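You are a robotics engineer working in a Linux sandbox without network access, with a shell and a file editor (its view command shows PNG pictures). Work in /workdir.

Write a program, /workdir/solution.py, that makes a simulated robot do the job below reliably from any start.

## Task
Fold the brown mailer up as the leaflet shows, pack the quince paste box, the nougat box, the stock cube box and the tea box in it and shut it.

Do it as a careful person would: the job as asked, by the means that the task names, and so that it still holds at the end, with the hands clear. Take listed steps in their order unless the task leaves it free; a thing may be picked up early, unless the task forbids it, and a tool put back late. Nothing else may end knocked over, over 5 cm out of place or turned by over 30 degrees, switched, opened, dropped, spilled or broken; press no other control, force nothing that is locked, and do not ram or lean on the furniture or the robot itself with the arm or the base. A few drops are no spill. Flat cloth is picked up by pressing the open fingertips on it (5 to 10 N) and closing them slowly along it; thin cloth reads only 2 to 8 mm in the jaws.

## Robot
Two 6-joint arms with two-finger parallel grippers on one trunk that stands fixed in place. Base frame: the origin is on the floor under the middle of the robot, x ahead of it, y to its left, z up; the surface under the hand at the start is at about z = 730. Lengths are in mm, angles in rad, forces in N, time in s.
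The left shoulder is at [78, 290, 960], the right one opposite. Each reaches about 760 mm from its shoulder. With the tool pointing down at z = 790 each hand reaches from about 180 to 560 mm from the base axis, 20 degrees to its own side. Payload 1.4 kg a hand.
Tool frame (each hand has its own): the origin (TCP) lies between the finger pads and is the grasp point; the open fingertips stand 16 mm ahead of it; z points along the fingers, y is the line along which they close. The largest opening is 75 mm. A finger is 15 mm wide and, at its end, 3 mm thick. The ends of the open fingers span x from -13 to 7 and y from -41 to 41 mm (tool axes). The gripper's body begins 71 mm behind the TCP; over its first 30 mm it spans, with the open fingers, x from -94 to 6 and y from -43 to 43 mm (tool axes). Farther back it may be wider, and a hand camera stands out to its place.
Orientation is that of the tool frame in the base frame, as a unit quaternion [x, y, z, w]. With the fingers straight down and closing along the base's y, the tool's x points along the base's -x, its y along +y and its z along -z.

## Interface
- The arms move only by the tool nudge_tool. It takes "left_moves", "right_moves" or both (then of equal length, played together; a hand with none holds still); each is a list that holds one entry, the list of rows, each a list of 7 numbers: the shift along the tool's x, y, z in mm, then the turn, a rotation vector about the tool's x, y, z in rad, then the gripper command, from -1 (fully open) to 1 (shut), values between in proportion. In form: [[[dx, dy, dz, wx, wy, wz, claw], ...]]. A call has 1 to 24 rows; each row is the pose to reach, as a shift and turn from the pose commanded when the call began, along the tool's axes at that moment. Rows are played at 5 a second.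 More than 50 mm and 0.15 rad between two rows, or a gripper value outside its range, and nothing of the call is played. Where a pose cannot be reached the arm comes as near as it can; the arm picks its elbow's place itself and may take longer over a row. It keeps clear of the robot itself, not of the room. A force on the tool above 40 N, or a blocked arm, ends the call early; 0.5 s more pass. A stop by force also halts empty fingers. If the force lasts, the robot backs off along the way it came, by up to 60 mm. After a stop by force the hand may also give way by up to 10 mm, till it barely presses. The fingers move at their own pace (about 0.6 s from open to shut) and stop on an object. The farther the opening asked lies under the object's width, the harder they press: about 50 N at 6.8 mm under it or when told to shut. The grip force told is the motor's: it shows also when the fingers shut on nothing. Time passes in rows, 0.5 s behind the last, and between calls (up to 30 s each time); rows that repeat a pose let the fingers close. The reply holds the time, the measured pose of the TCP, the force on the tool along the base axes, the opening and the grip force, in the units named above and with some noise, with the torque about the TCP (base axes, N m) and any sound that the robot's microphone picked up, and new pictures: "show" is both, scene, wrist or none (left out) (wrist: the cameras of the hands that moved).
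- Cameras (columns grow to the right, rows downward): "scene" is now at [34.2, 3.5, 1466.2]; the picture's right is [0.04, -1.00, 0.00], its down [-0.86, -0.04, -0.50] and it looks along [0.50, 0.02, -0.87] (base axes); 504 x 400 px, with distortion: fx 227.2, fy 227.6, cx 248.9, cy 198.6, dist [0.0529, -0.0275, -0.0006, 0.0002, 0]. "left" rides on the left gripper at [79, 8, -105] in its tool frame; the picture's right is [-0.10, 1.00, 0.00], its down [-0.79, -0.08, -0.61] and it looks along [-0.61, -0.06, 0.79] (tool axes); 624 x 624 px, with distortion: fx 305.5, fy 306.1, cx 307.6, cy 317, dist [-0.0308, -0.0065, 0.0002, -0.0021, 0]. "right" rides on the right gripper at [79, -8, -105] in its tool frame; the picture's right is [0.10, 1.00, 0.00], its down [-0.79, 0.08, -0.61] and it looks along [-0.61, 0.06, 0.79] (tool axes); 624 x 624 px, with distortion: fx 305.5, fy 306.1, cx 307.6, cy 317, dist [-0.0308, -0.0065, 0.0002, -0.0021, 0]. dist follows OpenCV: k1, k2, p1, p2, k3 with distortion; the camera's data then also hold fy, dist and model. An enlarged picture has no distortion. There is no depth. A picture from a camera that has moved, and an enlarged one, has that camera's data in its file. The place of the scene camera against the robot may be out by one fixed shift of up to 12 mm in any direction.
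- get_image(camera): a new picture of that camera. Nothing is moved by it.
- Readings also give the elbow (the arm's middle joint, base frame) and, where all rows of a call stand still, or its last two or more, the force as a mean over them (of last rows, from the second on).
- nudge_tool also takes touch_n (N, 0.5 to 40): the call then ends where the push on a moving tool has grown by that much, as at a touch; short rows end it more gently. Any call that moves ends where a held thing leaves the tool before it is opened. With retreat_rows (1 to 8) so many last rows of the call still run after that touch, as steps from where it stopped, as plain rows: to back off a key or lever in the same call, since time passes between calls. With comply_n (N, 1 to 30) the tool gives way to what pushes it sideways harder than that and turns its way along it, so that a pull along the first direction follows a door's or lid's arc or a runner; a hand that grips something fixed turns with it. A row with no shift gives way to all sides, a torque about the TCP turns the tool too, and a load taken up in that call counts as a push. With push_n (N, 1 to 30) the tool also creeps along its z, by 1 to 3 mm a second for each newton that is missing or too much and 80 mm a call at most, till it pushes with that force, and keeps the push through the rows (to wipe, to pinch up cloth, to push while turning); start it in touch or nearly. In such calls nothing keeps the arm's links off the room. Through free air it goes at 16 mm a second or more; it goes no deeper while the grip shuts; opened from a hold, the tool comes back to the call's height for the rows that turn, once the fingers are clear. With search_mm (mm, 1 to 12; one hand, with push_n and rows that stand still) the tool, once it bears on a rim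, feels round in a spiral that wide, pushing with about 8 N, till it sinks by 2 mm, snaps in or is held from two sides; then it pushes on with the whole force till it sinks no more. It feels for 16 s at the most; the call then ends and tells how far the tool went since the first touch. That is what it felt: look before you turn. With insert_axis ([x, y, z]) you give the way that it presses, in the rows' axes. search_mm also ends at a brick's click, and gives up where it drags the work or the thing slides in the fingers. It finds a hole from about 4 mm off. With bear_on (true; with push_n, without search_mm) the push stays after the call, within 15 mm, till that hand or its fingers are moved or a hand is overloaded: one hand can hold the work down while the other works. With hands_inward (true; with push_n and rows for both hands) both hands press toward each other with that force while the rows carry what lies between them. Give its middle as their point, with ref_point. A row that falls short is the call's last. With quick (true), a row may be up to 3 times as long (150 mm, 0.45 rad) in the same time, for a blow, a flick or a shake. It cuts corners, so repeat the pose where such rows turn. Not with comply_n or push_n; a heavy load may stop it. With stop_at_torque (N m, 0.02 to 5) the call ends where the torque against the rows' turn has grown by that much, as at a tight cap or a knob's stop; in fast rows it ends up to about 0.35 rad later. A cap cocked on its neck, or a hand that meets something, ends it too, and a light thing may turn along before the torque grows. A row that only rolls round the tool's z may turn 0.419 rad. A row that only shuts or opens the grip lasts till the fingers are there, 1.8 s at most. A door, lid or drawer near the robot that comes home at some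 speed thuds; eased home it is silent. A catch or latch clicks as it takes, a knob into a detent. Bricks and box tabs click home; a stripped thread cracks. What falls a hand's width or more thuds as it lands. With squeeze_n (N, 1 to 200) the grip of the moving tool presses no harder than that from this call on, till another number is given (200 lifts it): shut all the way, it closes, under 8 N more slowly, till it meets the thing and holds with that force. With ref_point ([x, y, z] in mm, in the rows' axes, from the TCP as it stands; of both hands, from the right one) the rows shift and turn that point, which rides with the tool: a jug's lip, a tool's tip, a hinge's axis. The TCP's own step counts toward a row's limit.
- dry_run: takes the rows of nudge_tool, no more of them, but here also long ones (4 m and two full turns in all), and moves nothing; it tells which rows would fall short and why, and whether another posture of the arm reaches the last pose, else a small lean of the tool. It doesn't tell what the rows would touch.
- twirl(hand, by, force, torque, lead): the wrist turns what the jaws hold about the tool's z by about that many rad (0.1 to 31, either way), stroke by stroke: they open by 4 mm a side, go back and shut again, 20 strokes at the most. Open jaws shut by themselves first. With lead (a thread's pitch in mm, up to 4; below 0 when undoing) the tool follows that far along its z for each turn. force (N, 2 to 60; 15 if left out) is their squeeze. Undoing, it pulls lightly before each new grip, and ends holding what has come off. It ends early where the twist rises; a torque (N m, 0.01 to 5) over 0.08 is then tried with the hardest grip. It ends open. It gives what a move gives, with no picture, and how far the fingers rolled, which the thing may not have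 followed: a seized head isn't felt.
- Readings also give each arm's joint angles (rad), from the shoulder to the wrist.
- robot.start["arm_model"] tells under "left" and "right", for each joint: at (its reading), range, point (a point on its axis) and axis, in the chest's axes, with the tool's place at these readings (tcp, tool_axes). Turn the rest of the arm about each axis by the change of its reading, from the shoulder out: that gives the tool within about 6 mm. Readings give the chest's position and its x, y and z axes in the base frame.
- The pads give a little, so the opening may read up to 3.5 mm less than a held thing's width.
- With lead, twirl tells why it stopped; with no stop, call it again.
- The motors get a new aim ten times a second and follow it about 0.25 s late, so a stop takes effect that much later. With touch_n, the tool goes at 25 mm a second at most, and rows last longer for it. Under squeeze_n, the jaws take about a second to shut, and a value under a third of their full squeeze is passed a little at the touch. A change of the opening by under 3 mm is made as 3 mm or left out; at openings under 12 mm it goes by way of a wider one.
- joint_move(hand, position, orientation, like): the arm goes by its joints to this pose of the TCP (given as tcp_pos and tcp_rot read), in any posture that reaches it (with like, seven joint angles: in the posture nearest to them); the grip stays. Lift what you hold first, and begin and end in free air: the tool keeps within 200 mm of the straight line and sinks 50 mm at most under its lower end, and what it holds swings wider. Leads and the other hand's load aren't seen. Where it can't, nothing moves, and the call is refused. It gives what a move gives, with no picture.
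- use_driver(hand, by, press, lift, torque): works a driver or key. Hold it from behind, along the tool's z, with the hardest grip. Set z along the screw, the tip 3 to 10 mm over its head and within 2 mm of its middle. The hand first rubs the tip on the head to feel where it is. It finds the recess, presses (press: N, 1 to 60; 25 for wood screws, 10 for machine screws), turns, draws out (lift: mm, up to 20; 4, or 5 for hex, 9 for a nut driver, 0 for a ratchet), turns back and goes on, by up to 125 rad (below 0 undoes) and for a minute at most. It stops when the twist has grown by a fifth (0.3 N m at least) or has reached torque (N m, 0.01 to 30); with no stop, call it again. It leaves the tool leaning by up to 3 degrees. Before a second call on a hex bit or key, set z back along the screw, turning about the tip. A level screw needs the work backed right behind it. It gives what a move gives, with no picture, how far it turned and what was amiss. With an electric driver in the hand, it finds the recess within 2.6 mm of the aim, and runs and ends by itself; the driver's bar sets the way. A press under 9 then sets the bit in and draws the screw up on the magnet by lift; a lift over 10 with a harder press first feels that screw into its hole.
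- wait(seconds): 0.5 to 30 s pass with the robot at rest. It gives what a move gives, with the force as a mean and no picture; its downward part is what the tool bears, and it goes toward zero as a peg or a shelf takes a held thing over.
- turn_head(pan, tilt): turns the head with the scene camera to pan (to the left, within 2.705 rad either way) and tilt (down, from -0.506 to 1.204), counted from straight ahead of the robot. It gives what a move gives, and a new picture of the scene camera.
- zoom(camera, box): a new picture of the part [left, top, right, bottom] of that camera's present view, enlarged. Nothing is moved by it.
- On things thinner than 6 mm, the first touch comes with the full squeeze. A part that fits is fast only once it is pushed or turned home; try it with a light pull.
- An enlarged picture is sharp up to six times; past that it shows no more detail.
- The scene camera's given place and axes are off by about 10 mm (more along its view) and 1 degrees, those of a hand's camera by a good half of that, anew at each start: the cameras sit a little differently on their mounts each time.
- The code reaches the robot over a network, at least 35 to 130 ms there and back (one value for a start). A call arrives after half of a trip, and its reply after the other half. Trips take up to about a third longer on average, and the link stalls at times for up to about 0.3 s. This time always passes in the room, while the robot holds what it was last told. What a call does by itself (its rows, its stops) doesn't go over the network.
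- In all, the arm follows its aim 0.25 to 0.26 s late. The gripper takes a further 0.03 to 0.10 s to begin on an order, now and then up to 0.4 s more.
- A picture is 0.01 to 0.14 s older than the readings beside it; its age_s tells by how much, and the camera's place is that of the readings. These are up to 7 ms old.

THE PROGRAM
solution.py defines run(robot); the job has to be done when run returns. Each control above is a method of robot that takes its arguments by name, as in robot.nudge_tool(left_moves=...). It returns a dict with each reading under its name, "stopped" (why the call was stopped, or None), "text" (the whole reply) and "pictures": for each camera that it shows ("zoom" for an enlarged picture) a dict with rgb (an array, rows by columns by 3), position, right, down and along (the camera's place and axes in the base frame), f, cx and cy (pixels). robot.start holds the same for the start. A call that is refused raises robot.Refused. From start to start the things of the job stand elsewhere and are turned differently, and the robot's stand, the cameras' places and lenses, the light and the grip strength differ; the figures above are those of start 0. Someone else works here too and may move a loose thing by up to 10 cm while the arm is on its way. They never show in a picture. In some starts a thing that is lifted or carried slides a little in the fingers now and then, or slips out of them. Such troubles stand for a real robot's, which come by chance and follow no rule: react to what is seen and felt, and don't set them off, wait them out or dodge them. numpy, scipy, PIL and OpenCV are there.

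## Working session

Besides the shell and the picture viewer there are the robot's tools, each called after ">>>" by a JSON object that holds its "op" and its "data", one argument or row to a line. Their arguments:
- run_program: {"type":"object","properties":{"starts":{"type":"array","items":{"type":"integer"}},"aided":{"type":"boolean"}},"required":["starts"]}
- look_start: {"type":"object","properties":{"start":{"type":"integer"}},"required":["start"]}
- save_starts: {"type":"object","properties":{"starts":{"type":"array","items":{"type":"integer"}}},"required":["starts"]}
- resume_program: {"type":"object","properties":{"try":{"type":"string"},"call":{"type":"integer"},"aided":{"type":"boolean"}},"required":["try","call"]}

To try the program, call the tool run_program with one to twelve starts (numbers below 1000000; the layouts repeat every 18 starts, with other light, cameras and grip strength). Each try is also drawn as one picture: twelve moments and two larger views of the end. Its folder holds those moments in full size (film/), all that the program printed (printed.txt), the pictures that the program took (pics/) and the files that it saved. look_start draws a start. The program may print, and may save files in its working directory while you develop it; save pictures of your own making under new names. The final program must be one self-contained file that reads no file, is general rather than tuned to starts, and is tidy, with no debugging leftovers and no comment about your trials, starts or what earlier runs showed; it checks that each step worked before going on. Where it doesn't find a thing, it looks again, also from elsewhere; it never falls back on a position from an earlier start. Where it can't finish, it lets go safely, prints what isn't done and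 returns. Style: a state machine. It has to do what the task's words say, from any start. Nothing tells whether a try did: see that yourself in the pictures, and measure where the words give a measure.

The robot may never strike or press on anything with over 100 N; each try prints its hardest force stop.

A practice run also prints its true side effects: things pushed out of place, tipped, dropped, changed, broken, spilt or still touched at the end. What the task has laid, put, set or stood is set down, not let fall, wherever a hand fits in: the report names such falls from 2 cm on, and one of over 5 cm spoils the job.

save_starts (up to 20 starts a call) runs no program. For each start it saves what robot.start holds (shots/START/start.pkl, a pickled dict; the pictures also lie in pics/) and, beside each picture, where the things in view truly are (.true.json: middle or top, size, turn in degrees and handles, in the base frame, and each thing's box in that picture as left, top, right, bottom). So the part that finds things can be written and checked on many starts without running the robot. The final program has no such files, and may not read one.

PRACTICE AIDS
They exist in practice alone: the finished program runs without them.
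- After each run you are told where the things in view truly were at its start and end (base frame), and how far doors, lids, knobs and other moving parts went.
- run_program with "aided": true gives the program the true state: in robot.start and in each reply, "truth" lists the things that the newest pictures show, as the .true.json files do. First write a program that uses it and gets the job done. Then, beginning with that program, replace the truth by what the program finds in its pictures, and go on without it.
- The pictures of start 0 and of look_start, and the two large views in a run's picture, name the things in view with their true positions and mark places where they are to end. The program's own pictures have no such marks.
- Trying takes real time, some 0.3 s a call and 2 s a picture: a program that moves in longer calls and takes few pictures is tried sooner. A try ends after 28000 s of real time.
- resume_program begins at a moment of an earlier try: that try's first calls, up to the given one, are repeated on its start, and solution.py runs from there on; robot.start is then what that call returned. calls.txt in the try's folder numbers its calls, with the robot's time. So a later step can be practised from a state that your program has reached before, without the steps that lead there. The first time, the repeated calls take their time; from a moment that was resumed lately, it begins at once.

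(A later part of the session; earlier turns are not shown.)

>>> {"op": "run_program", "data": {
  "starts": [249,250,251,252,253,254,255,256,257,239]
}}

```text
start 249: the program ran to its end; ended at 899 s after 437 calls; force stops 2, the hardest at 40 N; side effects: none; picture: runs/192_start249/film.png
truly, at the start (base frame, mm): brown mailer middle [407.0, 89.0, 731.0], turned -115.0 degrees; quince paste box middle [401.0, 312.0, 739.0], turned -118.0 degrees; brown mailer inside top [410.0, 87.0, 733.0], turned -115.0 degrees; nougat box middle [437.0, -299.0, 739.0], turned -171.0 degrees; stock cube box middle [457.0, 485.0, 739.0], turned 122.0 degrees; tea box middle [559.0, -198.0, 739.0], turned -120.0 degrees; brown mailer front wall middle [330.0, 125.0, 731.0], turned to 0.0 degrees (shut 90.0, open 0.0); brown mailer left front ear middle [382.0, 233.0, 731.0], turned to -0.0 degrees (shut 90.0, open 0.0); brown mailer right front ear middle [280.0, 16.0, 731.0], turned to -0.0 degrees (shut 90.0, open 0.0); brown mailer left outer wall middle [461.0, 204.0, 731.0], turned to -0.0 degrees (shut 90.0, open 0.0); brown mailer left wall top middle [474.0, 232.0, 731.0], turned to 0.0 degrees (shut 90.0, open 0.0); brown mailer left inner wall middle [488.0, 261.0, 731.0], turned to 0.0 degrees (shut 90.0, open 0.0); brown mailer right outer wall middle [353.0, -26.0, 731.0], turned to -0.0 degrees (shut 90.0, open 0.0); brown mailer back wall middle [484.0, 52.0, 731.0], turned to -0.0 degrees (shut 90.0, open 0.0); brown mailer right wall top middle [339.0, -55.0, 731.0], turned to 0.0 degrees (shut 90.0, open 0.0); brown mailer left back ear middle [533.0, 161.0, 731.0], turned to 0.0 degrees (shut 90.0, open 0.0)
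truly, at the end (base frame, mm): brown mailer middle [395.0, -5.0, 731.0], turned -94.0 degrees; quince paste box middle [402.0, 29.0, 742.0], turned 175.0 degrees; brown mailer inside top [399.0, -5.0, 733.0], turned -94.0 degrees; nougat box middle [373.0, 8.0, 761.0], turned -89.0 degrees; stock cube box middle [424.0, -5.0, 761.0], turned -94.0 degrees; tea box middle [406.0, -40.0, 742.0], turned 173.0 degrees; brown mailer right wall top middle [388.0, -100.0, 788.0], turned to 92.4 degrees (shut 90.0, open 0.0); brown mailer right front ear middle [356.0, -98.0, 759.0], turned to 89.5 degrees (shut 90.0, open 0.0); brown mailer right outer wall middle [388.0, -103.0, 760.0], turned to 89.5 degrees (shut 90.0, open 0.0); brown mailer left wall top middle [402.0, 90.0, 788.0], turned to 91.4 degrees (shut 90.0, open 0.0); brown mailer right inner wall middle [389.0, -96.0, 760.0], turned to 86.9 degrees (shut 90.0, open 0.0); brown mailer left front ear middle [370.0, 92.0, 759.0], turned to 89.5 degrees (shut 90.0, open 0.0); brown mailer right lid wing middle [389.0, -92.0, 765.0], turned to 88.9 degrees (shut 90.0, open 0.0); brown mailer left outer wall middle [402.0, 93.0, 760.0], turned to 89.5 degrees (shut 90.0, open 0.0)
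truly, parts that move: brown mailer front wall turns from 90 (shut) to 0 (open) degrees: 0 at the start, -2.1 to 121.5 on the way, 89.1 at the end; brown mailer left front ear turns from 90 (shut) to 0 (open) degrees: -0 at the start, -0 to 92.6 on the way, 89.5 at the end; brown mailer right front ear turns from 90 (shut) to 0 (open) degrees: -0 at the start, -0.1 to 90.9 on the way, 89.5 at the end; brown mailer left outer wall turns from 90 (shut) to 0 (open) degrees: -0 at the start, -2.4 to 90.6 on the way, 89.5 at the end; brown mailer left wall top turns from 90 (shut) to 0 (open) degrees: 0 at the start, 0 to 92.8 on the way, 91.4 at the end; brown mailer left inner wall turns from 90 (shut) to 0 (open) degrees: 0 at the start, 0 to 100.9 on the way, 87.9 at the end; brown mailer right outer wall turns from 90 (shut) to 0 (open) degrees: -0 at the start, -6.1 to 90.5 on the way, 89.5 at the end; brown mailer back wall turns from 90 (shut) to 0 (open) degrees: -0 at the start, -0 to 139.1 on the way, 91.3 at the end
lock_side: the mailer is not seen as it should be
squeeze_side: the right side wall has sprung back
pack: a move was cut short: stopped in row 3 (left hand): the held thing left the tool; the commanded pose is now the measured one
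The mailer is folded, packed and shut.

start 250: the program ran to its end; ended at 867 s after 423 calls; force stops 0; side effects: none; picture: runs/192_start250/film.png
truly, at the start (base frame, mm): brown mailer middle [432.0, -38.0, 731.0], turned -119.0 degrees; quince paste box middle [570.0, 236.0, 739.0], turned -119.0 degrees; brown mailer inside top [435.0, -40.0, 733.0], turned -119.0 degrees; nougat box middle [372.0, -340.0, 739.0], turned 75.0 degrees; stock cube box middle [353.0, 344.0, 739.0], turned 148.0 degrees; tea box middle [536.0, -314.0, 739.0], turned -48.0 degrees; brown mailer right wall top middle [354.0, -177.0, 731.0], turned to 0.0 degrees (shut 90.0, open 0.0); brown mailer right outer wall middle [370.0, -149.0, 731.0], turned to -0.0 degrees (shut 90.0, open 0.0); brown mailer right inner wall middle [339.0, -204.0, 731.0], turned to 0.0 degrees (shut 90.0, open 0.0); brown mailer right front ear middle [300.0, -102.0, 731.0], turned to -0.0 degrees (shut 90.0, open 0.0); brown mailer right back ear middle [446.0, -184.0, 731.0], turned to 0.0 degrees (shut 90.0, open 0.0); brown mailer front wall middle [358.0, 3.0, 731.0], turned to 0.0 degrees (shut 90.0, open 0.0); brown mailer right lid wing middle [527.0, -215.0, 731.0], turned to 0.0 degrees (shut 90.0, open 0.0); brown mailer back wall middle [506.0, -80.0, 731.0], turned to -0.0 degrees (shut 90.0, open 0.0); brown mailer left front ear middle [417.0, 107.0, 731.0], turned to -0.0 degrees (shut 90.0, open 0.0); brown mailer lid middle [579.0, -121.0, 731.0], turned to -0.0 degrees (shut 90.0, open 0.0)
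truly, at the end (base frame, mm): brown mailer middle [398.0, -1.0, 731.0], turned -90.0 degrees; quince paste box middle [405.0, 33.0, 742.0], turned 180.0 degrees; brown mailer inside top [402.0, -1.0, 733.0], turned -90.0 degrees; nougat box middle [380.0, 4.0, 761.0], turned 90.0 degrees; stock cube box middle [427.0, -16.0, 761.0], turned 90.0 degrees; tea box middle [405.0, -33.0, 742.0], turned 0.0 degrees; brown mailer right wall top middle [398.0, -97.0, 788.0], turned to 92.4 degrees (shut 90.0, open 0.0); brown mailer left wall top middle [398.0, 94.0, 788.0], turned to 91.3 degrees (shut 90.0, open 0.0); brown mailer right front ear middle [366.0, -97.0, 759.0], turned to 89.5 degrees (shut 90.0, open 0.0); brown mailer left front ear middle [366.0, 94.0, 759.0], turned to 89.5 degrees (shut 90.0, open 0.0); brown mailer right outer wall middle [398.0, -100.0, 760.0], turned to 89.5 degrees (shut 90.0, open 0.0); brown mailer left outer wall middle [398.0, 97.0, 760.0], turned to 89.5 degrees (shut 90.0, open 0.0); brown mailer right inner wall middle [398.0, -93.0, 760.0], turned to 86.8 degrees (shut 90.0, open 0.0); brown mailer right lid wing middle [398.0, -89.0, 765.0], turned to 88.9 degrees (shut 90.0, open 0.0); brown mailer left inner wall middle [398.0, 90.0, 760.0], turned to 88.0 degrees (shut 90.0, open 0.0); brown mailer left lid wing middle [398.0, 86.0, 765.0], turned to 88.9 degrees (shut 90.0, open 0.0)
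truly, parts that move: brown mailer right wall top turns from 90 (shut) to 0 (open) degrees: 0 at the start, -1 to 98.3 on the way, 92.4 at the end; brown mailer right outer wall turns from 90 (shut) to 0 (open) degrees: -0 at the start, -2.9 to 90.5 on the way, 89.5 at the end; brown mailer right inner wall turns from 90 (shut) to 0 (open) degrees: 0 at the start, -0.6 to 98 on the way, 86.8 at the end; brown mailer right front ear turns from 90 (shut) to 0 (open) degrees: -0 at the start, -0 to 90.5 on the way, 89.5 at the end; brown mailer right back ear turns from 90 (shut) to 0 (open) degrees: 0 at the start, -97.5 to 161 on the way, 89.5 at the end; brown mailer front wall turns from 90 (shut) to 0 (open) degrees: 0 at the start, -2.4 to 121.2 on the way, 89.1 at the end; brown mailer right lid wing turns from 90 (shut) to 0 (open) degrees: 0 at the start, -3 to 161.6 on the way, 88.9 at the end; brown mailer back wall turns from 90 (shut) to 0 (open) degrees: -0 at the start, -0.1 to 139 on the way, 91.3 at the end
lift: the base has not risen
lift: the base has not risen
The mailer is folded, packed and shut.

start 251: the program ran to its end; ended at 763 s after 368 calls; force stops 0; side effects: none; picture: runs/192_start251/film.png
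truly, at the start (base frame, mm): brown mailer middle [317.0, 74.0, 731.0], turned -79.0 degrees; quince paste box middle [451.0, 347.0, 739.0], turned -64.0 degrees; brown mailer inside top [321.0, 75.0, 733.0], turned -79.0 degrees; nougat box middle [286.0, -312.0, 739.0], turned 72.0 degrees; stock cube box middle [260.0, 424.0, 739.0], turned 1.0 degrees; tea box middle [490.0, -204.0, 739.0], turned -142.0 degrees; brown mailer right wall top middle [347.0, -82.0, 731.0], turned to 0.0 degrees (shut 90.0, open 0.0); brown mailer right outer wall middle [341.0, -51.0, 731.0], turned to -0.0 degrees (shut 90.0, open 0.0); brown mailer right inner wall middle [353.0, -113.0, 731.0], turned to 0.0 degrees (shut 90.0, open 0.0); brown mailer right front ear middle [257.0, -59.0, 731.0], turned to -0.0 degrees (shut 90.0, open 0.0); brown mailer right back ear middle [422.0, -28.0, 731.0], turned to 0.0 degrees (shut 90.0, open 0.0); brown mailer left back ear middle [377.0, 207.0, 731.0], turned to 0.0 degrees (shut 90.0, open 0.0); brown mailer left outer wall middle [294.0, 199.0, 731.0], turned to -0.0 degrees (shut 90.0, open 0.0); brown mailer left wall top middle [288.0, 230.0, 731.0], turned to 0.0 degrees (shut 90.0, open 0.0); brown mailer left inner wall middle [282.0, 261.0, 731.0], turned to 0.0 degrees (shut 90.0, open 0.0); brown mailer back wall middle [401.0, 90.0, 731.0], turned to -0.0 degrees (shut 90.0, open 0.0)
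truly, at the end (base frame, mm): brown mailer middle [394.0, 4.0, 731.0], turned -93.0 degrees; quince paste box middle [399.0, 39.0, 742.0], turned 177.0 degrees; brown mailer inside top [398.0, 4.0, 733.0], turned -93.0 degrees; nougat box middle [373.0, 13.0, 761.0], turned 84.0 degrees; stock cube box middle [418.0, -12.0, 761.0], turned -100.0 degrees; tea box middle [400.0, -30.0, 742.0], turned 177.0 degrees; brown mailer right wall top middle [389.0, -91.0, 788.0], turned to 92.3 degrees (shut 90.0, open 0.0); brown mailer left wall top middle [399.0, 99.0, 788.0], turned to 91.2 degrees (shut 90.0, open 0.0); brown mailer left front ear middle [367.0, 101.0, 759.0], turned to 89.5 degrees (shut 90.0, open 0.0); brown mailer right front ear middle [357.0, -89.0, 759.0], turned to 89.5 degrees (shut 90.0, open 0.0); brown mailer right outer wall middle [389.0, -94.0, 760.0], turned to 89.5 degrees (shut 90.0, open 0.0); brown mailer left outer wall middle [399.0, 102.0, 760.0], turned to 89.5 degrees (shut 90.0, open 0.0); brown mailer right inner wall middle [390.0, -87.0, 760.0], turned to 87.0 degrees (shut 90.0, open 0.0); brown mailer right lid wing middle [390.0, -83.0, 765.0], turned to 88.9 degrees (shut 90.0, open 0.0); brown mailer left inner wall middle [399.0, 95.0, 760.0], turned to 88.1 degrees (shut 90.0, open 0.0); brown mailer left lid wing middle [399.0, 91.0, 765.0], turned to 88.9 degrees (shut 90.0, open 0.0)
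truly, parts that move: brown mailer right wall top turns from 90 (shut) to 0 (open) degrees: 0 at the start, -3.7 to 98.2 on the way, 92.3 at the end; brown mailer right outer wall turns from 90 (shut) to 0 (open) degrees: -0 at the start, -15.6 to 90.4 on the way, 89.5 at the end; brown mailer right inner wall turns from 90 (shut) to 0 (open) degrees: 0 at the start, 0 to 91.9 on the way, 87 at the end; brown mailer right front ear turns from 90 (shut) to 0 (open) degrees: -0 at the start, -0 to 90.2 on the way, 89.5 at the end; brown mailer right back ear turns from 90 (shut) to 0 (open) degrees: 0 at the start, -97.2 to 157.6 on the way, 89.5 at the end; brown mailer left back ear turns from 90 (shut) to 0 (open) degrees: 0 at the start, -1.2 to 91.5 on the way, 89.5 at the end; brown mailer left outer wall turns from 90 (shut) to 0 (open) degrees: -0 at the start, -2.3 to 90.8 on the way, 89.5 at the end; brown mailer left wall top turns from 90 (shut) to 0 (open) degrees: 0 at the start, 0 to 92.6 on the way, 91.2 at the end
The mailer is folded, packed and shut.

start 252: the program ran to its end; ended at 755 s after 366 calls; force stops 0; side effects: none; picture: runs/192_start252/film.png
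truly, at the start (base frame, mm): brown mailer middle [421.0, 82.0, 731.0], turned -114.0 degrees; quince paste box middle [622.0, 264.0, 739.0], turned 128.0 degrees; brown mailer inside top [425.0, 80.0, 733.0], turned -114.0 degrees; nougat box middle [327.0, -226.0, 739.0], turned -121.0 degrees; stock cube box middle [480.0, 388.0, 739.0], turned 26.0 degrees; tea box middle [563.0, -261.0, 739.0], turned 83.0 degrees; brown mailer right inner wall middle [344.0, -92.0, 731.0], turned to 0.0 degrees (shut 90.0, open 0.0); brown mailer right wall top middle [357.0, -64.0, 731.0], turned to 0.0 degrees (shut 90.0, open 0.0); brown mailer right outer wall middle [370.0, -35.0, 731.0], turned to -0.0 degrees (shut 90.0, open 0.0); brown mailer right front ear middle [296.0, 6.0, 731.0], turned to -0.0 degrees (shut 90.0, open 0.0); brown mailer right back ear middle [449.0, -62.0, 731.0], turned to 0.0 degrees (shut 90.0, open 0.0); brown mailer front wall middle [343.0, 116.0, 731.0], turned to 0.0 degrees (shut 90.0, open 0.0); brown mailer right lid wing middle [532.0, -86.0, 731.0], turned to 0.0 degrees (shut 90.0, open 0.0); brown mailer back wall middle [499.0, 47.0, 731.0], turned to -0.0 degrees (shut 90.0, open 0.0); brown mailer lid middle [575.0, 13.0, 731.0], turned to -0.0 degrees (shut 90.0, open 0.0); brown mailer left front ear middle [393.0, 225.0, 731.0], turned to -0.0 degrees (shut 90.0, open 0.0)
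truly, at the end (base frame, mm): brown mailer middle [408.0, 10.0, 731.0], turned -91.0 degrees; quince paste box middle [413.0, 46.0, 742.0], turned 179.0 degrees; brown mailer inside top [412.0, 10.0, 733.0], turned -91.0 degrees; nougat box middle [387.0, 16.0, 761.0], turned -87.0 degrees; stock cube box middle [437.0, 7.0, 761.0], turned -91.0 degrees; tea box middle [417.0, -22.0, 742.0], turned -1.0 degrees; brown mailer left wall top middle [410.0, 105.0, 788.0], turned to 91.6 degrees (shut 90.0, open 0.0); brown mailer right wall top middle [406.0, -85.0, 788.0], turned to 92.4 degrees (shut 90.0, open 0.0); brown mailer left outer wall middle [410.0, 108.0, 760.0], turned to 89.5 degrees (shut 90.0, open 0.0); brown mailer right front ear middle [374.0, -85.0, 759.0], turned to 89.5 degrees (shut 90.0, open 0.0); brown mailer left inner wall middle [409.0, 101.0, 760.0], turned to 87.7 degrees (shut 90.0, open 0.0); brown mailer left lid wing middle [410.0, 97.0, 765.0], turned to 88.9 degrees (shut 90.0, open 0.0); brown mailer right outer wall middle [406.0, -89.0, 760.0], turned to 89.5 degrees (shut 90.0, open 0.0); brown mailer right inner wall middle [406.0, -81.0, 760.0], turned to 86.8 degrees (shut 90.0, open 0.0); brown mailer right lid wing middle [407.0, -77.0, 765.0], turned to 88.9 degrees (shut 90.0, open 0.0)
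truly, parts that move: brown mailer right inner wall turns from 90 (shut) to 0 (open) degrees: 0 at the start, -0.2 to 98.8 on the way, 86.8 at the end; brown mailer right wall top turns from 90 (shut) to 0 (open) degrees: 0 at the start, -0.2 to 98.3 on the way, 92.4 at the end; brown mailer right outer wall turns from 90 (shut) to 0 (open) degrees: -0 at the start, -0.6 to 90.5 on the way, 89.5 at the end; brown mailer right front ear turns from 90 (shut) to 0 (open) degrees: -0 at the start, -0 to 90.6 on the way, 89.5 at the end; brown mailer right back ear turns from 90 (shut) to 0 (open) degrees: 0 at the start, -96 to 158.8 on the way, 89.5 at the end; brown mailer front wall turns from 90 (shut) to 0 (open) degrees: 0 at the start, -3.1 to 120.6 on the way, 89.1 at the end; brown mailer right lid wing turns from 90 (shut) to 0 (open) degrees: 0 at the start, -2.4 to 163.1 on the way, 88.9 at the end; brown mailer back wall turns from 90 (shut) to 0 (open) degrees: -0 at the start, -0.1 to 139 on the way, 91.3 at the end
The mailer is folded, packed and shut.

start 253: the program ran to its end; ended at 807 s after 373 calls; force stops 0; side effects: none; picture: runs/192_start253/film.png
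truly, at the start (base frame, mm): brown mailer middle [349.0, -27.0, 731.0], turned -55.0 degrees; quince paste box middle [424.0, 271.0, 739.0], turned -38.0 degrees; brown mailer inside top [353.0, -25.0, 733.0], turned -55.0 degrees; nougat box middle [302.0, -347.0, 739.0], turned -103.0 degrees; stock cube box middle [315.0, 303.0, 739.0], turned 126.0 degrees; tea box middle [489.0, -282.0, 739.0], turned 179.0 degrees; brown mailer right front ear middle [351.0, -173.0, 731.0], turned to -0.0 degrees (shut 90.0, open 0.0); brown mailer right outer wall middle [423.0, -130.0, 731.0], turned to -0.0 degrees (shut 90.0, open 0.0); brown mailer right wall top middle [441.0, -156.0, 731.0], turned to 0.0 degrees (shut 90.0, open 0.0); brown mailer right inner wall middle [460.0, -182.0, 731.0], turned to 0.0 degrees (shut 90.0, open 0.0); brown mailer front wall middle [280.0, -76.0, 731.0], turned to 0.0 degrees (shut 90.0, open 0.0); brown mailer left wall top middle [257.0, 103.0, 731.0], turned to 0.0 degrees (shut 90.0, open 0.0); brown mailer left outer wall middle [276.0, 77.0, 731.0], turned to -0.0 degrees (shut 90.0, open 0.0); brown mailer left inner wall middle [239.0, 128.0, 731.0], turned to 0.0 degrees (shut 90.0, open 0.0); brown mailer left front ear middle [212.0, 22.0, 731.0], turned to -0.0 degrees (shut 90.0, open 0.0); brown mailer right back ear middle [487.0, -76.0, 731.0], turned to 0.0 degrees (shut 90.0, open 0.0)
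truly, at the end (base frame, mm): brown mailer middle [399.0, 2.0, 731.0], turned -94.0 degrees; quince paste box middle [406.0, 35.0, 742.0], turned -4.0 degrees; brown mailer inside top [403.0, 2.0, 733.0], turned -94.0 degrees; nougat box middle [377.0, 7.0, 761.0], turned -85.0 degrees; stock cube box middle [427.0, -9.0, 761.0], turned -94.0 degrees; tea box middle [403.0, -30.0, 742.0], turned 176.0 degrees; brown mailer right wall top middle [393.0, -93.0, 788.0], turned to 91.6 degrees (shut 90.0, open 0.0); brown mailer left wall top middle [405.0, 97.0, 788.0], turned to 92.1 degrees (shut 90.0, open 0.0); brown mailer left front ear middle [373.0, 99.0, 759.0], turned to 89.5 degrees (shut 90.0, open 0.0); brown mailer right front ear middle [361.0, -91.0, 759.0], turned to 89.5 degrees (shut 90.0, open 0.0); brown mailer right outer wall middle [393.0, -96.0, 760.0], turned to 89.5 degrees (shut 90.0, open 0.0); brown mailer left outer wall middle [405.0, 100.0, 760.0], turned to 89.5 degrees (shut 90.0, open 0.0); brown mailer right inner wall middle [393.0, -89.0, 760.0], turned to 87.7 degrees (shut 90.0, open 0.0); brown mailer left inner wall middle [404.0, 93.0, 760.0], turned to 87.2 degrees (shut 90.0, open 0.0); brown mailer left lid wing middle [404.0, 89.0, 765.0], turned to 88.9 degrees (shut 90.0, open 0.0); brown mailer right lid wing middle [393.0, -85.0, 765.0], turned to 90.8 degrees (shut 90.0, open 0.0)
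truly, parts that move: brown mailer right front ear turns from 90 (shut) to 0 (open) degrees: -0 at the start, -0 to 93.6 on the way, 89.5 at the end; brown mailer right outer wall turns from 90 (shut) to 0 (open) degrees: -0 at the start, -2.1 to 90.6 on the way, 89.5 at the end; brown mailer right wall top turns from 90 (shut) to 0 (open) degrees: 0 at the start, 0 to 92.7 on the way, 91.6 at the end; brown mailer right inner wall turns from 90 (shut) to 0 (open) degrees: 0 at the start, 0 to 98.7 on the way, 87.7 at the end; brown mailer front wall turns from 90 (shut) to 0 (open) degrees: 0 at the start, -1.6 to 121.5 on the way, 89.1 at the end; brown mailer left wall top turns from 90 (shut) to 0 (open) degrees: 0 at the start, 0 to 98.3 on the way, 92.1 at the end; brown mailer left outer wall turns from 90 (shut) to 0 (open) degrees: -0 at the start, -9.6 to 90.5 on the way, 89.5 at the end; brown mailer left inner wall turns from 90 (shut) to 0 (open) degrees: 0 at the start, 0 to 111.5 on the way, 87.2 at the end
The mailer is folded, packed and shut.

start 254: the program ran to its end; ended at 762 s after 366 calls; force stops 0; side effects: none; picture: runs/192_start254/film.png
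truly, at the start (base frame, mm): brown mailer middle [437.0, -49.0, 731.0], turned -47.0 degrees; quince paste box middle [552.0, 295.0, 739.0], turned 179.0 degrees; brown mailer inside top [440.0, -46.0, 733.0], turned -47.0 degrees; nougat box middle [373.0, -368.0, 739.0], turned 141.0 degrees; stock cube box middle [420.0, 352.0, 739.0], turned -148.0 degrees; tea box middle [556.0, -388.0, 739.0], turned -171.0 degrees; brown mailer right front ear middle [458.0, -193.0, 731.0], turned to -0.0 degrees (shut 90.0, open 0.0); brown mailer front wall middle [375.0, -107.0, 731.0], turned to 0.0 degrees (shut 90.0, open 0.0); brown mailer right outer wall middle [524.0, -141.0, 731.0], turned to -0.0 degrees (shut 90.0, open 0.0); brown mailer right wall top middle [546.0, -164.0, 731.0], turned to 0.0 degrees (shut 90.0, open 0.0); brown mailer right inner wall middle [568.0, -187.0, 731.0], turned to 0.0 degrees (shut 90.0, open 0.0); brown mailer left front ear middle [294.0, -19.0, 731.0], turned to -0.0 degrees (shut 90.0, open 0.0); brown mailer right back ear middle [580.0, -78.0, 731.0], turned to 0.0 degrees (shut 90.0, open 0.0); brown mailer back wall middle [499.0, 10.0, 731.0], turned to -0.0 degrees (shut 90.0, open 0.0); brown mailer left outer wall middle [350.0, 43.0, 731.0], turned to -0.0 degrees (shut 90.0, open 0.0); brown mailer left wall top middle [328.0, 67.0, 731.0], turned to 0.0 degrees (shut 90.0, open 0.0)
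truly, at the end (base frame, mm): brown mailer middle [399.0, -5.0, 731.0], turned -91.0 degrees; quince paste box middle [407.0, 31.0, 742.0], turned 178.0 degrees; brown mailer inside top [403.0, -6.0, 733.0], turned -91.0 degrees; nougat box middle [378.0, 0.0, 761.0], turned -89.0 degrees; stock cube box middle [428.0, -12.0, 761.0], turned 89.0 degrees; tea box middle [409.0, -39.0, 742.0], turned 179.0 degrees; brown mailer right wall top middle [397.0, -101.0, 788.0], turned to 91.5 degrees (shut 90.0, open 0.0); brown mailer left wall top middle [402.0, 90.0, 788.0], turned to 92.2 degrees (shut 90.0, open 0.0); brown mailer right front ear middle [365.0, -100.0, 759.0], turned to 89.5 degrees (shut 90.0, open 0.0); brown mailer right outer wall middle [397.0, -104.0, 760.0], turned to 89.5 degrees (shut 90.0, open 0.0); brown mailer left front ear middle [370.0, 90.0, 759.0], turned to 89.5 degrees (shut 90.0, open 0.0); brown mailer right inner wall middle [397.0, -97.0, 760.0], turned to 87.8 degrees (shut 90.0, open 0.0); brown mailer left outer wall middle [402.0, 93.0, 760.0], turned to 89.5 degrees (shut 90.0, open 0.0); brown mailer right lid wing middle [398.0, -93.0, 765.0], turned to 88.9 degrees (shut 90.0, open 0.0); brown mailer left inner wall middle [402.0, 86.0, 760.0], turned to 87.1 degrees (shut 90.0, open 0.0); brown mailer left lid wing middle [402.0, 82.0, 765.0], turned to 88.9 degrees (shut 90.0, open 0.0)
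truly, parts that move: brown mailer right front ear turns from 90 (shut) to 0 (open) degrees: -0 at the start, -0 to 92.5 on the way, 89.5 at the end; brown mailer front wall turns from 90 (shut) to 0 (open) degrees: 0 at the start, -3.1 to 120.8 on the way, 89.1 at the end; brown mailer right outer wall turns from 90 (shut) to 0 (open) degrees: -0 at the start, -2.1 to 90.6 on the way, 89.5 at the end; brown mailer right wall top turns from 90 (shut) to 0 (open) degrees: 0 at the start, 0 to 93 on the way, 91.5 at the end; brown mailer right inner wall turns from 90 (shut) to 0 (open) degrees: 0 at the start, 0 to 102.6 on the way, 87.8 at the end; brown mailer left front ear turns from 90 (shut) to 0 (open) degrees: -0 at the start, -0 to 90.1 on the way, 89.5 at the end; brown mailer right back ear turns from 90 (shut) to 0 (open) degrees: 0 at the start, 0 to 91.4 on the way, 89.5 at the end; brown mailer back wall turns from 90 (shut) to 0 (open) degrees: -0 at the start, -0.1 to 139 on the way, 91.3 at the end
The mailer is folded, packed and shut.

start 255: the program ran to its end; ended at 729 s after 338 calls; force stops 0; side effects: none; picture: runs/192_start255/film.png
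truly, at the start (base frame, mm): brown mailer middle [303.0, 139.0, 731.0], turned -120.0 degrees; quince paste box middle [483.0, 420.0, 739.0], turned 169.0 degrees; brown mailer inside top [307.0, 137.0, 733.0], turned -120.0 degrees; nougat box middle [272.0, -265.0, 739.0], turned -69.0 degrees; stock cube box middle [306.0, 436.0, 739.0], turned -131.0 degrees; tea box middle [496.0, -188.0, 739.0], turned 177.0 degrees; brown mailer right back ear middle [317.0, -7.0, 731.0], turned to 0.0 degrees (shut 90.0, open 0.0); brown mailer right wall top middle [225.0, 1.0, 731.0], turned to 0.0 degrees (shut 90.0, open 0.0); brown mailer right inner wall middle [209.0, -27.0, 731.0], turned to 0.0 degrees (shut 90.0, open 0.0); brown mailer right outer wall middle [240.0, 28.0, 731.0], turned to -0.0 degrees (shut 90.0, open 0.0); brown mailer right lid wing middle [397.0, -39.0, 731.0], turned to 0.0 degrees (shut 90.0, open 0.0); brown mailer right front ear middle [171.0, 76.0, 731.0], turned to -0.0 degrees (shut 90.0, open 0.0); brown mailer left front ear middle [289.0, 284.0, 731.0], turned to -0.0 degrees (shut 90.0, open 0.0); brown mailer back wall middle [377.0, 97.0, 731.0], turned to -0.0 degrees (shut 90.0, open 0.0); brown mailer left outer wall middle [366.0, 249.0, 731.0], turned to -0.0 degrees (shut 90.0, open 0.0); brown mailer left wall top middle [382.0, 277.0, 731.0], turned to 0.0 degrees (shut 90.0, open 0.0)
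truly, at the end (base frame, mm): brown mailer middle [398.0, 0.0, 731.0], turned -92.0 degrees; quince paste box middle [403.0, 35.0, 742.0], turned 177.0 degrees; brown mailer inside top [402.0, 0.0, 733.0], turned -92.0 degrees; nougat box middle [380.0, -1.0, 761.0], turned -88.0 degrees; stock cube box middle [427.0, -7.0, 761.0], turned 88.0 degrees; tea box middle [405.0, -32.0, 742.0], turned 178.0 degrees; brown mailer right wall top middle [394.0, -95.0, 788.0], turned to 92.0 degrees (shut 90.0, open 0.0); brown mailer left wall top middle [402.0, 95.0, 788.0], turned to 91.4 degrees (shut 90.0, open 0.0); brown mailer left front ear middle [370.0, 96.0, 759.0], turned to 89.5 degrees (shut 90.0, open 0.0); brown mailer right front ear middle [362.0, -94.0, 759.0], turned to 89.5 degrees (shut 90.0, open 0.0); brown mailer right outer wall middle [394.0, -98.0, 760.0], turned to 89.5 degrees (shut 90.0, open 0.0); brown mailer left outer wall middle [402.0, 98.0, 760.0], turned to 89.5 degrees (shut 90.0, open 0.0); brown mailer right inner wall middle [394.0, -91.0, 760.0], turned to 87.3 degrees (shut 90.0, open 0.0); brown mailer left inner wall middle [402.0, 91.0, 760.0], turned to 87.9 degrees (shut 90.0, open 0.0); brown mailer right lid wing middle [394.0, -87.0, 765.0], turned to 88.9 degrees (shut 90.0, open 0.0); brown mailer left lid wing middle [402.0, 87.0, 765.0], turned to 88.9 degrees (shut 90.0, open 0.0)
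truly, parts that move: brown mailer right back ear turns from 90 (shut) to 0 (open) degrees: 0 at the start, -91.4 to 160.8 on the way, 89.5 at the end; brown mailer right wall top turns from 90 (shut) to 0 (open) degrees: 0 at the start, -0.2 to 98.3 on the way, 92 at the end; brown mailer right inner wall turns from 90 (shut) to 0 (open) degrees: 0 at the start, -0.1 to 97.6 on the way, 87.3 at the end; brown mailer right outer wall turns from 90 (shut) to 0 (open) degrees: -0 at the start, -1.7 to 90.5 on the way, 89.5 at the end; brown mailer right lid wing turns from 90 (shut) to 0 (open) degrees: 0 at the start, -3.4 to 162.8 on the way, 88.9 at the end; brown mailer right front ear turns from 90 (shut) to 0 (open) degrees: -0 at the start, -0 to 90.8 on the way, 89.5 at the end; brown mailer left front ear turns from 90 (shut) to 0 (open) degrees: -0 at the start, -0 to 92.2 on the way, 89.5 at the end; brown mailer back wall turns from 90 (shut) to 0 (open) degrees: -0 at the start, -0.1 to 138.2 on the way, 91.3 at the end
The mailer is folded, packed and shut.

start 256: the program ran to its end; ended at 842 s after 423 calls; force stops 0; side effects: none; picture: runs/192_start256/film.png
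truly, at the start (base frame, mm): brown mailer middle [420.0, -18.0, 731.0], turned 135.0 degrees; quince paste box middle [510.0, 369.0, 739.0], turned 177.0 degrees; brown mailer inside top [417.0, -21.0, 733.0], turned 135.0 degrees; nougat box middle [420.0, -336.0, 739.0], turned 80.0 degrees; stock cube box middle [382.0, 404.0, 739.0], turned 110.0 degrees; tea box middle [584.0, -266.0, 739.0], turned -46.0 degrees; brown mailer lid middle [300.0, -137.0, 731.0], turned to -0.0 degrees (shut 90.0, open 0.0); brown mailer back wall middle [359.0, -78.0, 731.0], turned to -0.0 degrees (shut 90.0, open 0.0); brown mailer right lid wing middle [223.0, -61.0, 731.0], turned to 0.0 degrees (shut 90.0, open 0.0); brown mailer right back ear middle [276.0, 8.0, 731.0], turned to 0.0 degrees (shut 90.0, open 0.0); brown mailer tuck flap middle [244.0, -193.0, 731.0], turned to -0.0 degrees (shut 90.0, open 0.0); brown mailer left lid wing middle [376.0, -214.0, 731.0], turned to 0.0 degrees (shut 90.0, open 0.0); brown mailer left back ear middle [445.0, -162.0, 731.0], turned to 0.0 degrees (shut 90.0, open 0.0); brown mailer right inner wall middle [285.0, 117.0, 731.0], turned to 0.0 degrees (shut 90.0, open 0.0); brown mailer right wall top middle [307.0, 94.0, 731.0], turned to 0.0 degrees (shut 90.0, open 0.0); brown mailer right outer wall middle [330.0, 72.0, 731.0], turned to -0.0 degrees (shut 90.0, open 0.0)
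truly, at the end (base frame, mm): brown mailer middle [402.0, -3.0, 731.0], turned -91.0 degrees; quince paste box middle [407.0, 32.0, 742.0], turned 178.0 degrees; brown mailer inside top [406.0, -3.0, 733.0], turned -91.0 degrees; nougat box middle [383.0, -5.0, 761.0], turned 94.0 degrees; stock cube box middle [431.0, -5.0, 761.0], turned -91.0 degrees; tea box middle [409.0, -35.0, 742.0], turned -1.0 degrees; brown mailer right wall top middle [400.0, -98.0, 788.0], turned to 92.0 degrees (shut 90.0, open 0.0); brown mailer right front ear middle [368.0, -97.0, 759.0], turned to 89.5 degrees (shut 90.0, open 0.0); brown mailer left wall top middle [404.0, 93.0, 788.0], turned to 91.4 degrees (shut 90.0, open 0.0); brown mailer right outer wall middle [400.0, -101.0, 760.0], turned to 89.5 degrees (shut 90.0, open 0.0); brown mailer left front ear middle [372.0, 93.0, 759.0], turned to 89.5 degrees (shut 90.0, open 0.0); brown mailer right inner wall middle [400.0, -94.0, 760.0], turned to 87.3 degrees (shut 90.0, open 0.0); brown mailer left outer wall middle [405.0, 96.0, 760.0], turned to 89.5 degrees (shut 90.0, open 0.0); brown mailer right lid wing middle [401.0, -90.0, 765.0], turned to 88.9 degrees (shut 90.0, open 0.0); brown mailer left inner wall middle [404.0, 89.0, 760.0], turned to 87.9 degrees (shut 90.0, open 0.0); brown mailer left lid wing middle [404.0, 85.0, 765.0], turned to 88.9 degrees (shut 90.0, open 0.0)
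truly, parts that move: brown mailer lid turns from 90 (shut) to 0 (open) degrees: -0 at the start, -1.3 to 91.1 on the way, 91.1 at the end; brown mailer back wall turns from 90 (shut) to 0 (open) degrees: -0 at the start, -0.1 to 139 on the way, 91.3 at the end; brown mailer right lid wing turns from 90 (shut) to 0 (open) degrees: 0 at the start, -2.7 to 162.4 on the way, 88.9 at the end; brown mailer right back ear turns from 90 (shut) to 0 (open) degrees: 0 at the start, -97 to 159.3 on the way, 89.5 at the end; brown mailer tuck flap turns from 90 (shut) to 0 (open) degrees: -0 at the start, -0.5 to 140.3 on the way, 88.5 at the end; brown mailer left lid wing turns from 90 (shut) to 0 (open) degrees: 0 at the start, -1.2 to 161.2 on the way, 88.9 at the end; brown mailer left back ear turns from 90 (shut) to 0 (open) degrees: 0 at the start, 0 to 91 on the way, 89.5 at the end; brown mailer right inner wall turns from 90 (shut) to 0 (open) degrees: 0 at the start, -0.1 to 99.9 on the way, 87.3 at the end
clear: a move was cut short: stopped in row 1 (right hand): the held thing left the tool; the commanded pose is now the measured one
clear: a move was cut short: stopped in row 11 (right hand): the held thing left the tool; the commanded pose is now the measured one
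The mailer is folded, packed and shut.

start 257: the program ran to its end; ended at 804 s after 377 calls; force stops 0; side effects: none; picture: runs/192_start257/film.png
truly, at the start (base frame, mm): brown mailer middle [449.0, 87.0, 731.0], turned -104.0 degrees; quince paste box middle [547.0, 339.0, 739.0], turned -42.0 degrees; brown mailer inside top [452.0, 86.0, 733.0], turned -104.0 degrees; nougat box middle [398.0, -339.0, 739.0], turned -148.0 degrees; stock cube box middle [327.0, 262.0, 739.0], turned -69.0 degrees; tea box middle [538.0, -157.0, 739.0], turned -119.0 degrees; brown mailer left front ear middle [396.0, 223.0, 731.0], turned to -0.0 degrees (shut 90.0, open 0.0); brown mailer left wall top middle [487.0, 241.0, 731.0], turned to 0.0 degrees (shut 90.0, open 0.0); brown mailer left outer wall middle [479.0, 210.0, 731.0], turned to -0.0 degrees (shut 90.0, open 0.0); brown mailer left inner wall middle [494.0, 271.0, 731.0], turned to 0.0 degrees (shut 90.0, open 0.0); brown mailer front wall middle [366.0, 107.0, 731.0], turned to 0.0 degrees (shut 90.0, open 0.0); brown mailer left back ear middle [559.0, 183.0, 731.0], turned to 0.0 degrees (shut 90.0, open 0.0); brown mailer right front ear middle [338.0, -9.0, 731.0], turned to -0.0 degrees (shut 90.0, open 0.0); brown mailer right inner wall middle [403.0, -98.0, 731.0], turned to 0.0 degrees (shut 90.0, open 0.0); brown mailer right wall top middle [410.0, -67.0, 731.0], turned to 0.0 degrees (shut 90.0, open 0.0); brown mailer back wall middle [531.0, 66.0, 731.0], turned to -0.0 degrees (shut 90.0, open 0.0)
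truly, at the end (base frame, mm): brown mailer middle [403.0, 5.0, 731.0], turned -92.0 degrees; quince paste box middle [411.0, 40.0, 742.0], turned -2.0 degrees; brown mailer inside top [407.0, 5.0, 733.0], turned -92.0 degrees; nougat box middle [382.0, 16.0, 761.0], turned -92.0 degrees; stock cube box middle [432.0, 0.0, 761.0], turned 88.0 degrees; tea box middle [413.0, -28.0, 742.0], turned 178.0 degrees; brown mailer right wall top middle [399.0, -90.0, 788.0], turned to 92.2 degrees (shut 90.0, open 0.0); brown mailer left wall top middle [407.0, 101.0, 788.0], turned to 91.6 degrees (shut 90.0, open 0.0); brown mailer left front ear middle [375.0, 102.0, 759.0], turned to 89.5 degrees (shut 90.0, open 0.0); brown mailer right front ear middle [367.0, -88.0, 759.0], turned to 89.5 degrees (shut 90.0, open 0.0); brown mailer right outer wall middle [399.0, -93.0, 760.0], turned to 89.5 degrees (shut 90.0, open 0.0); brown mailer left outer wall middle [407.0, 104.0, 760.0], turned to 89.5 degrees (shut 90.0, open 0.0); brown mailer right inner wall middle [399.0, -86.0, 760.0], turned to 87.1 degrees (shut 90.0, open 0.0); brown mailer left inner wall middle [407.0, 97.0, 760.0], turned to 87.7 degrees (shut 90.0, open 0.0); brown mailer left lid wing middle [407.0, 93.0, 765.0], turned to 88.9 degrees (shut 90.0, open 0.0); brown mailer right lid wing middle [400.0, -82.0, 765.0], turned to 88.9 degrees (shut 90.0, open 0.0)
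truly, parts that move: brown mailer left front ear turns from 90 (shut) to 0 (open) degrees: -0 at the start, -0 to 92.1 on the way, 89.5 at the end; brown mailer left wall top turns from 90 (shut) to 0 (open) degrees: 0 at the start, 0 to 92.9 on the way, 91.6 at the end; brown mailer left outer wall turns from 90 (shut) to 0 (open) degrees: -0 at the start, -2.3 to 90.5 on the way, 89.5 at the end; brown mailer left inner wall turns from 90 (shut) to 0 (open) degrees: 0 at the start, 0 to 104.7 on the way, 87.7 at the end; brown mailer front wall turns from 90 (shut) to 0 (open) degrees: 0 at the start, -1.5 to 121.3 on the way, 89.1 at the end; brown mailer left back ear turns from 90 (shut) to 0 (open) degrees: 0 at the start, 0 to 91.5 on the way, 89.5 at the end; brown mailer right front ear turns from 90 (shut) to 0 (open) degrees: -0 at the start, -0 to 90.1 on the way, 89.5 at the end; brown mailer right inner wall turns from 90 (shut) to 0 (open) degrees: 0 at the start, -0.1 to 92.4 on the way, 87.1 at the end
The mailer is folded, packed and shut.

start 239: the program ran to its end; ended at 752 s after 364 calls; force stops 0; side effects: none; picture: runs/192_start239/film.png
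truly, at the start (base frame, mm): brown mailer middle [449.0, 87.0, 731.0], turned -104.0 degrees; quince paste box middle [547.0, 339.0, 739.0], turned -42.0 degrees; brown mailer inside top [452.0, 86.0, 733.0], turned -104.0 degrees; nougat box middle [398.0, -339.0, 739.0], turned -148.0 degrees; stock cube box middle [327.0, 262.0, 739.0], turned -69.0 degrees; tea box middle [538.0, -157.0, 739.0], turned -119.0 degrees; brown mailer right inner wall middle [403.0, -98.0, 731.0], turned to 0.0 degrees (shut 90.0, open 0.0); brown mailer right front ear middle [338.0, -10.0, 731.0], turned to -0.0 degrees (shut 90.0, open 0.0); brown mailer right wall top middle [410.0, -68.0, 731.0], turned to 0.0 degrees (shut 90.0, open 0.0); brown mailer right outer wall middle [418.0, -37.0, 731.0], turned to -0.0 degrees (shut 90.0, open 0.0); brown mailer right back ear middle [501.0, -50.0, 731.0], turned to 0.0 degrees (shut 90.0, open 0.0); brown mailer front wall middle [366.0, 107.0, 731.0], turned to 0.0 degrees (shut 90.0, open 0.0); brown mailer left front ear middle [396.0, 223.0, 731.0], turned to -0.0 degrees (shut 90.0, open 0.0); brown mailer left outer wall middle [479.0, 210.0, 731.0], turned to -0.0 degrees (shut 90.0, open 0.0); brown mailer right lid wing middle [587.0, -59.0, 731.0], turned to 0.0 degrees (shut 90.0, open 0.0); brown mailer back wall middle [531.0, 66.0, 731.0], turned to -0.0 degrees (shut 90.0, open 0.0)
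truly, at the end (base frame, mm): brown mailer middle [404.0, -3.0, 731.0], turned -92.0 degrees; quince paste box middle [412.0, 33.0, 742.0], turned -3.0 degrees; brown mailer inside top [408.0, -3.0, 733.0], turned -92.0 degrees; nougat box middle [388.0, 3.0, 761.0], turned -92.0 degrees; stock cube box middle [433.0, -8.0, 761.0], turned 88.0 degrees; tea box middle [417.0, -35.0, 742.0], turned 178.0 degrees; brown mailer right wall top middle [401.0, -98.0, 788.0], turned to 92.4 degrees (shut 90.0, open 0.0); brown mailer right front ear middle [369.0, -97.0, 759.0], turned to 89.5 degrees (shut 90.0, open 0.0); brown mailer left wall top middle [407.0, 92.0, 788.0], turned to 91.6 degrees (shut 90.0, open 0.0); brown mailer right outer wall middle [401.0, -102.0, 760.0], turned to 89.5 degrees (shut 90.0, open 0.0); brown mailer left front ear middle [375.0, 93.0, 759.0], turned to 89.5 degrees (shut 90.0, open 0.0); brown mailer right inner wall middle [401.0, -95.0, 760.0], turned to 86.8 degrees (shut 90.0, open 0.0); brown mailer right lid wing middle [401.0, -90.0, 765.0], turned to 89.5 degrees (shut 90.0, open 0.0); brown mailer left outer wall middle [408.0, 95.0, 760.0], turned to 89.5 degrees (shut 90.0, open 0.0); brown mailer left inner wall middle [407.0, 88.0, 760.0], turned to 87.7 degrees (shut 90.0, open 0.0)
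truly, parts that move: brown mailer right inner wall turns from 90 (shut) to 0 (open) degrees: 0 at the start, 0 to 99.8 on the way, 86.8 at the end; brown mailer right front ear turns from 90 (shut) to 0 (open) degrees: -0 at the start, -0 to 90.7 on the way, 89.5 at the end; brown mailer right wall top turns from 90 (shut) to 0 (open) degrees: 0 at the start, 0 to 98.4 on the way, 92.4 at the end; brown mailer right outer wall turns from 90 (shut) to 0 (open) degrees: -0 at the start, -0.6 to 90.5 on the way, 89.5 at the end; brown mailer right back ear turns from 90 (shut) to 0 (open) degrees: 0 at the start, -94.2 to 155.7 on the way, 89.5 at the end; brown mailer front wall turns from 90 (shut) to 0 (open) degrees: 0 at the start, -3.5 to 121.5 on the way, 89.1 at the end; brown mailer left front ear turns from 90 (shut) to 0 (open) degrees: -0 at the start, -0 to 90.9 on the way, 89.5 at the end; brown mailer left outer wall turns from 90 (shut) to 0 (open) degrees: -0 at the start, -2.4 to 90.5 on the way, 89.5 at the end
The mailer is folded, packed and shut.
```

```bash
cd /workdir; cmp solution.py runs/192_start249/solution.py && cmp solution.py /tmp/v2_final.py && echo same; python3 - <<'E'
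from PIL import Image, ImageDraw
import glob
ds = sorted(glob.glob('/workdir/runs/192_start*'))
print(Image.open(ds[0] + '/film.png').size)
m = Image.new('RGB', (5 * 312, 2 * 312))
for i, d in enumerate(ds):
    f = sorted(glob.glob(d + '/pics/*_right.png'))[-1]
    im = Image.open(f).convert('RGB').resize((312, 312)); ImageDraw.Draw(im).text((5, 5), d[-3:] + ' ' + f.split('/')[-1], fill=(255, 255, 0))
    m.paste(im, ((i % 5) * 312, (i // 5) * 312))
m.save('/tmp/m.png')
E
```

```text
same
(1280, 1000)
```

View /tmp/m.png

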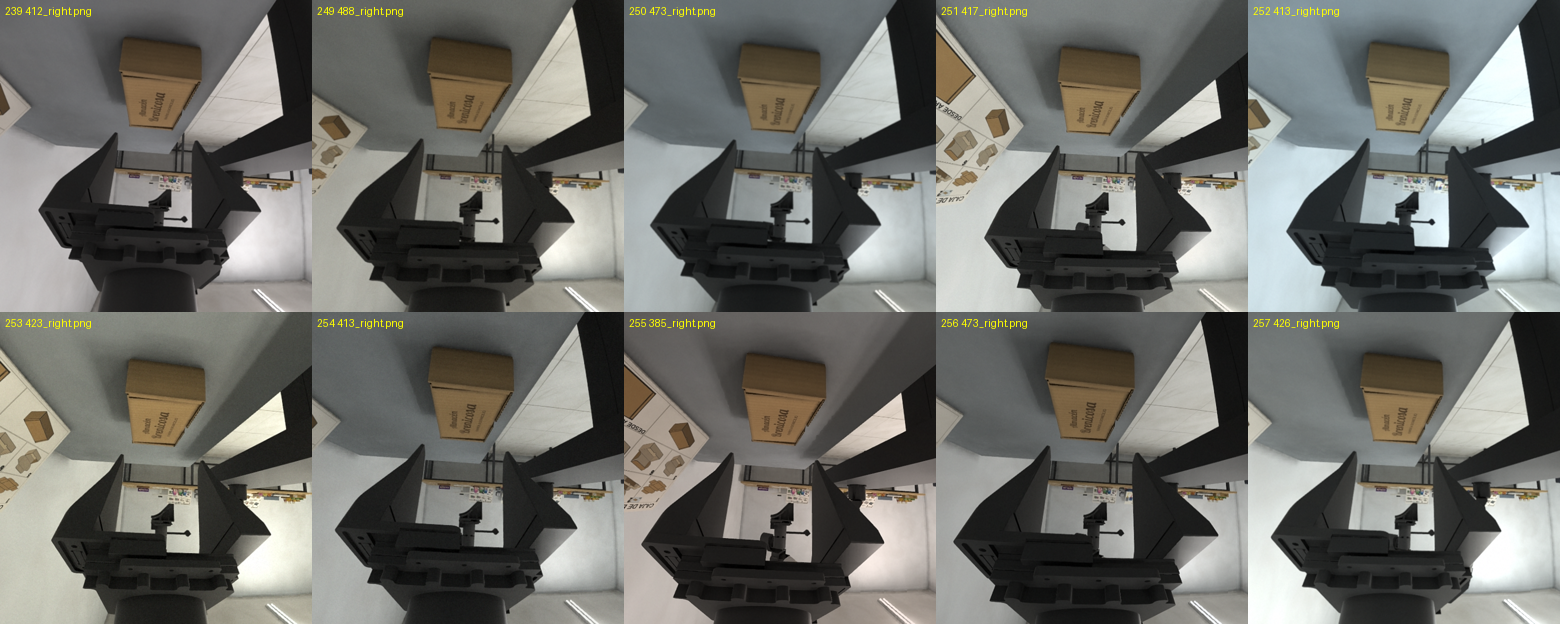

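View /workdir/runs/192_start249/film.png

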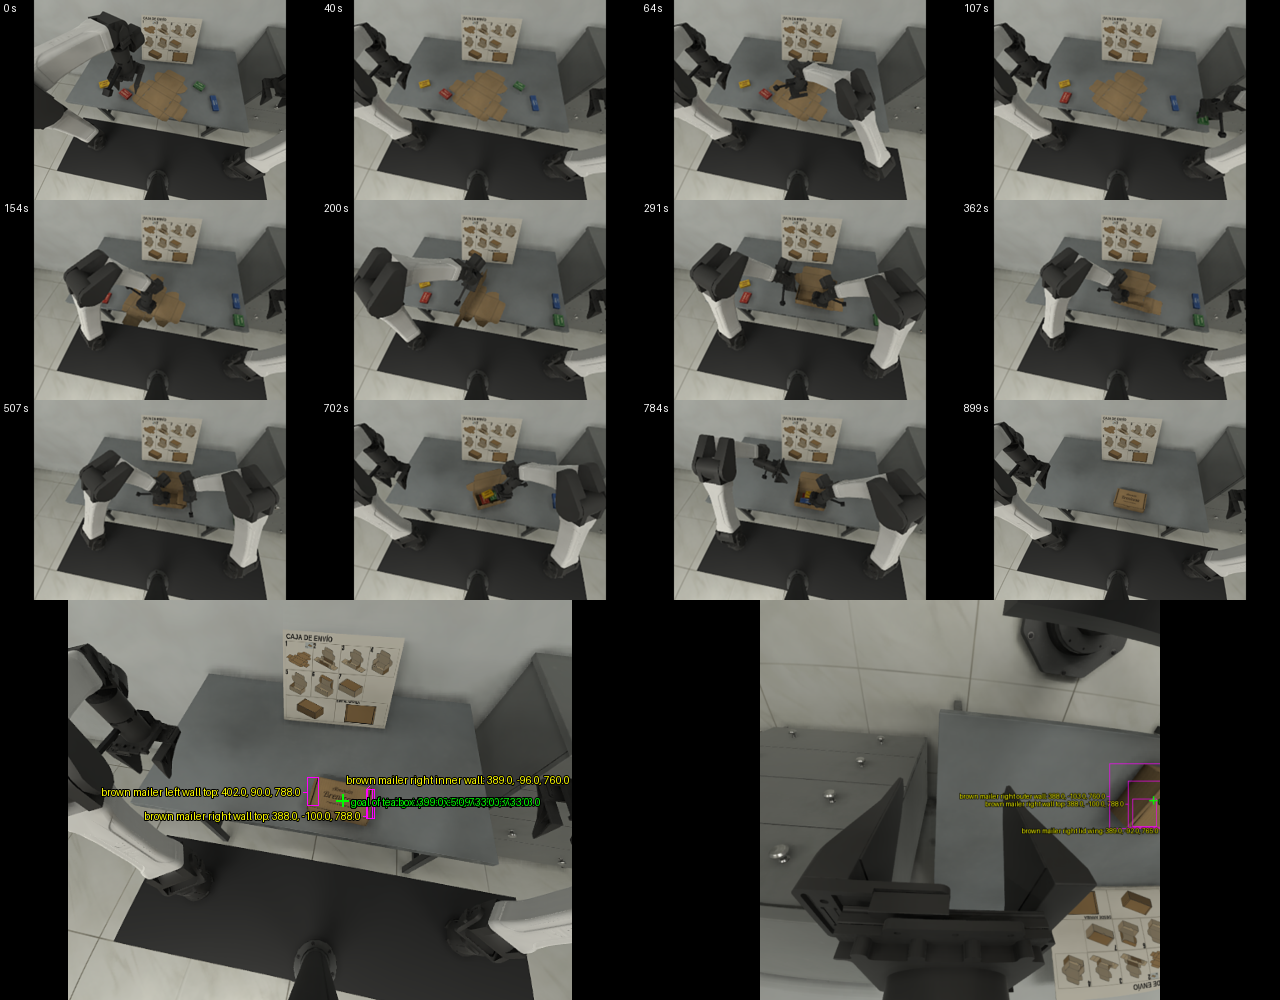

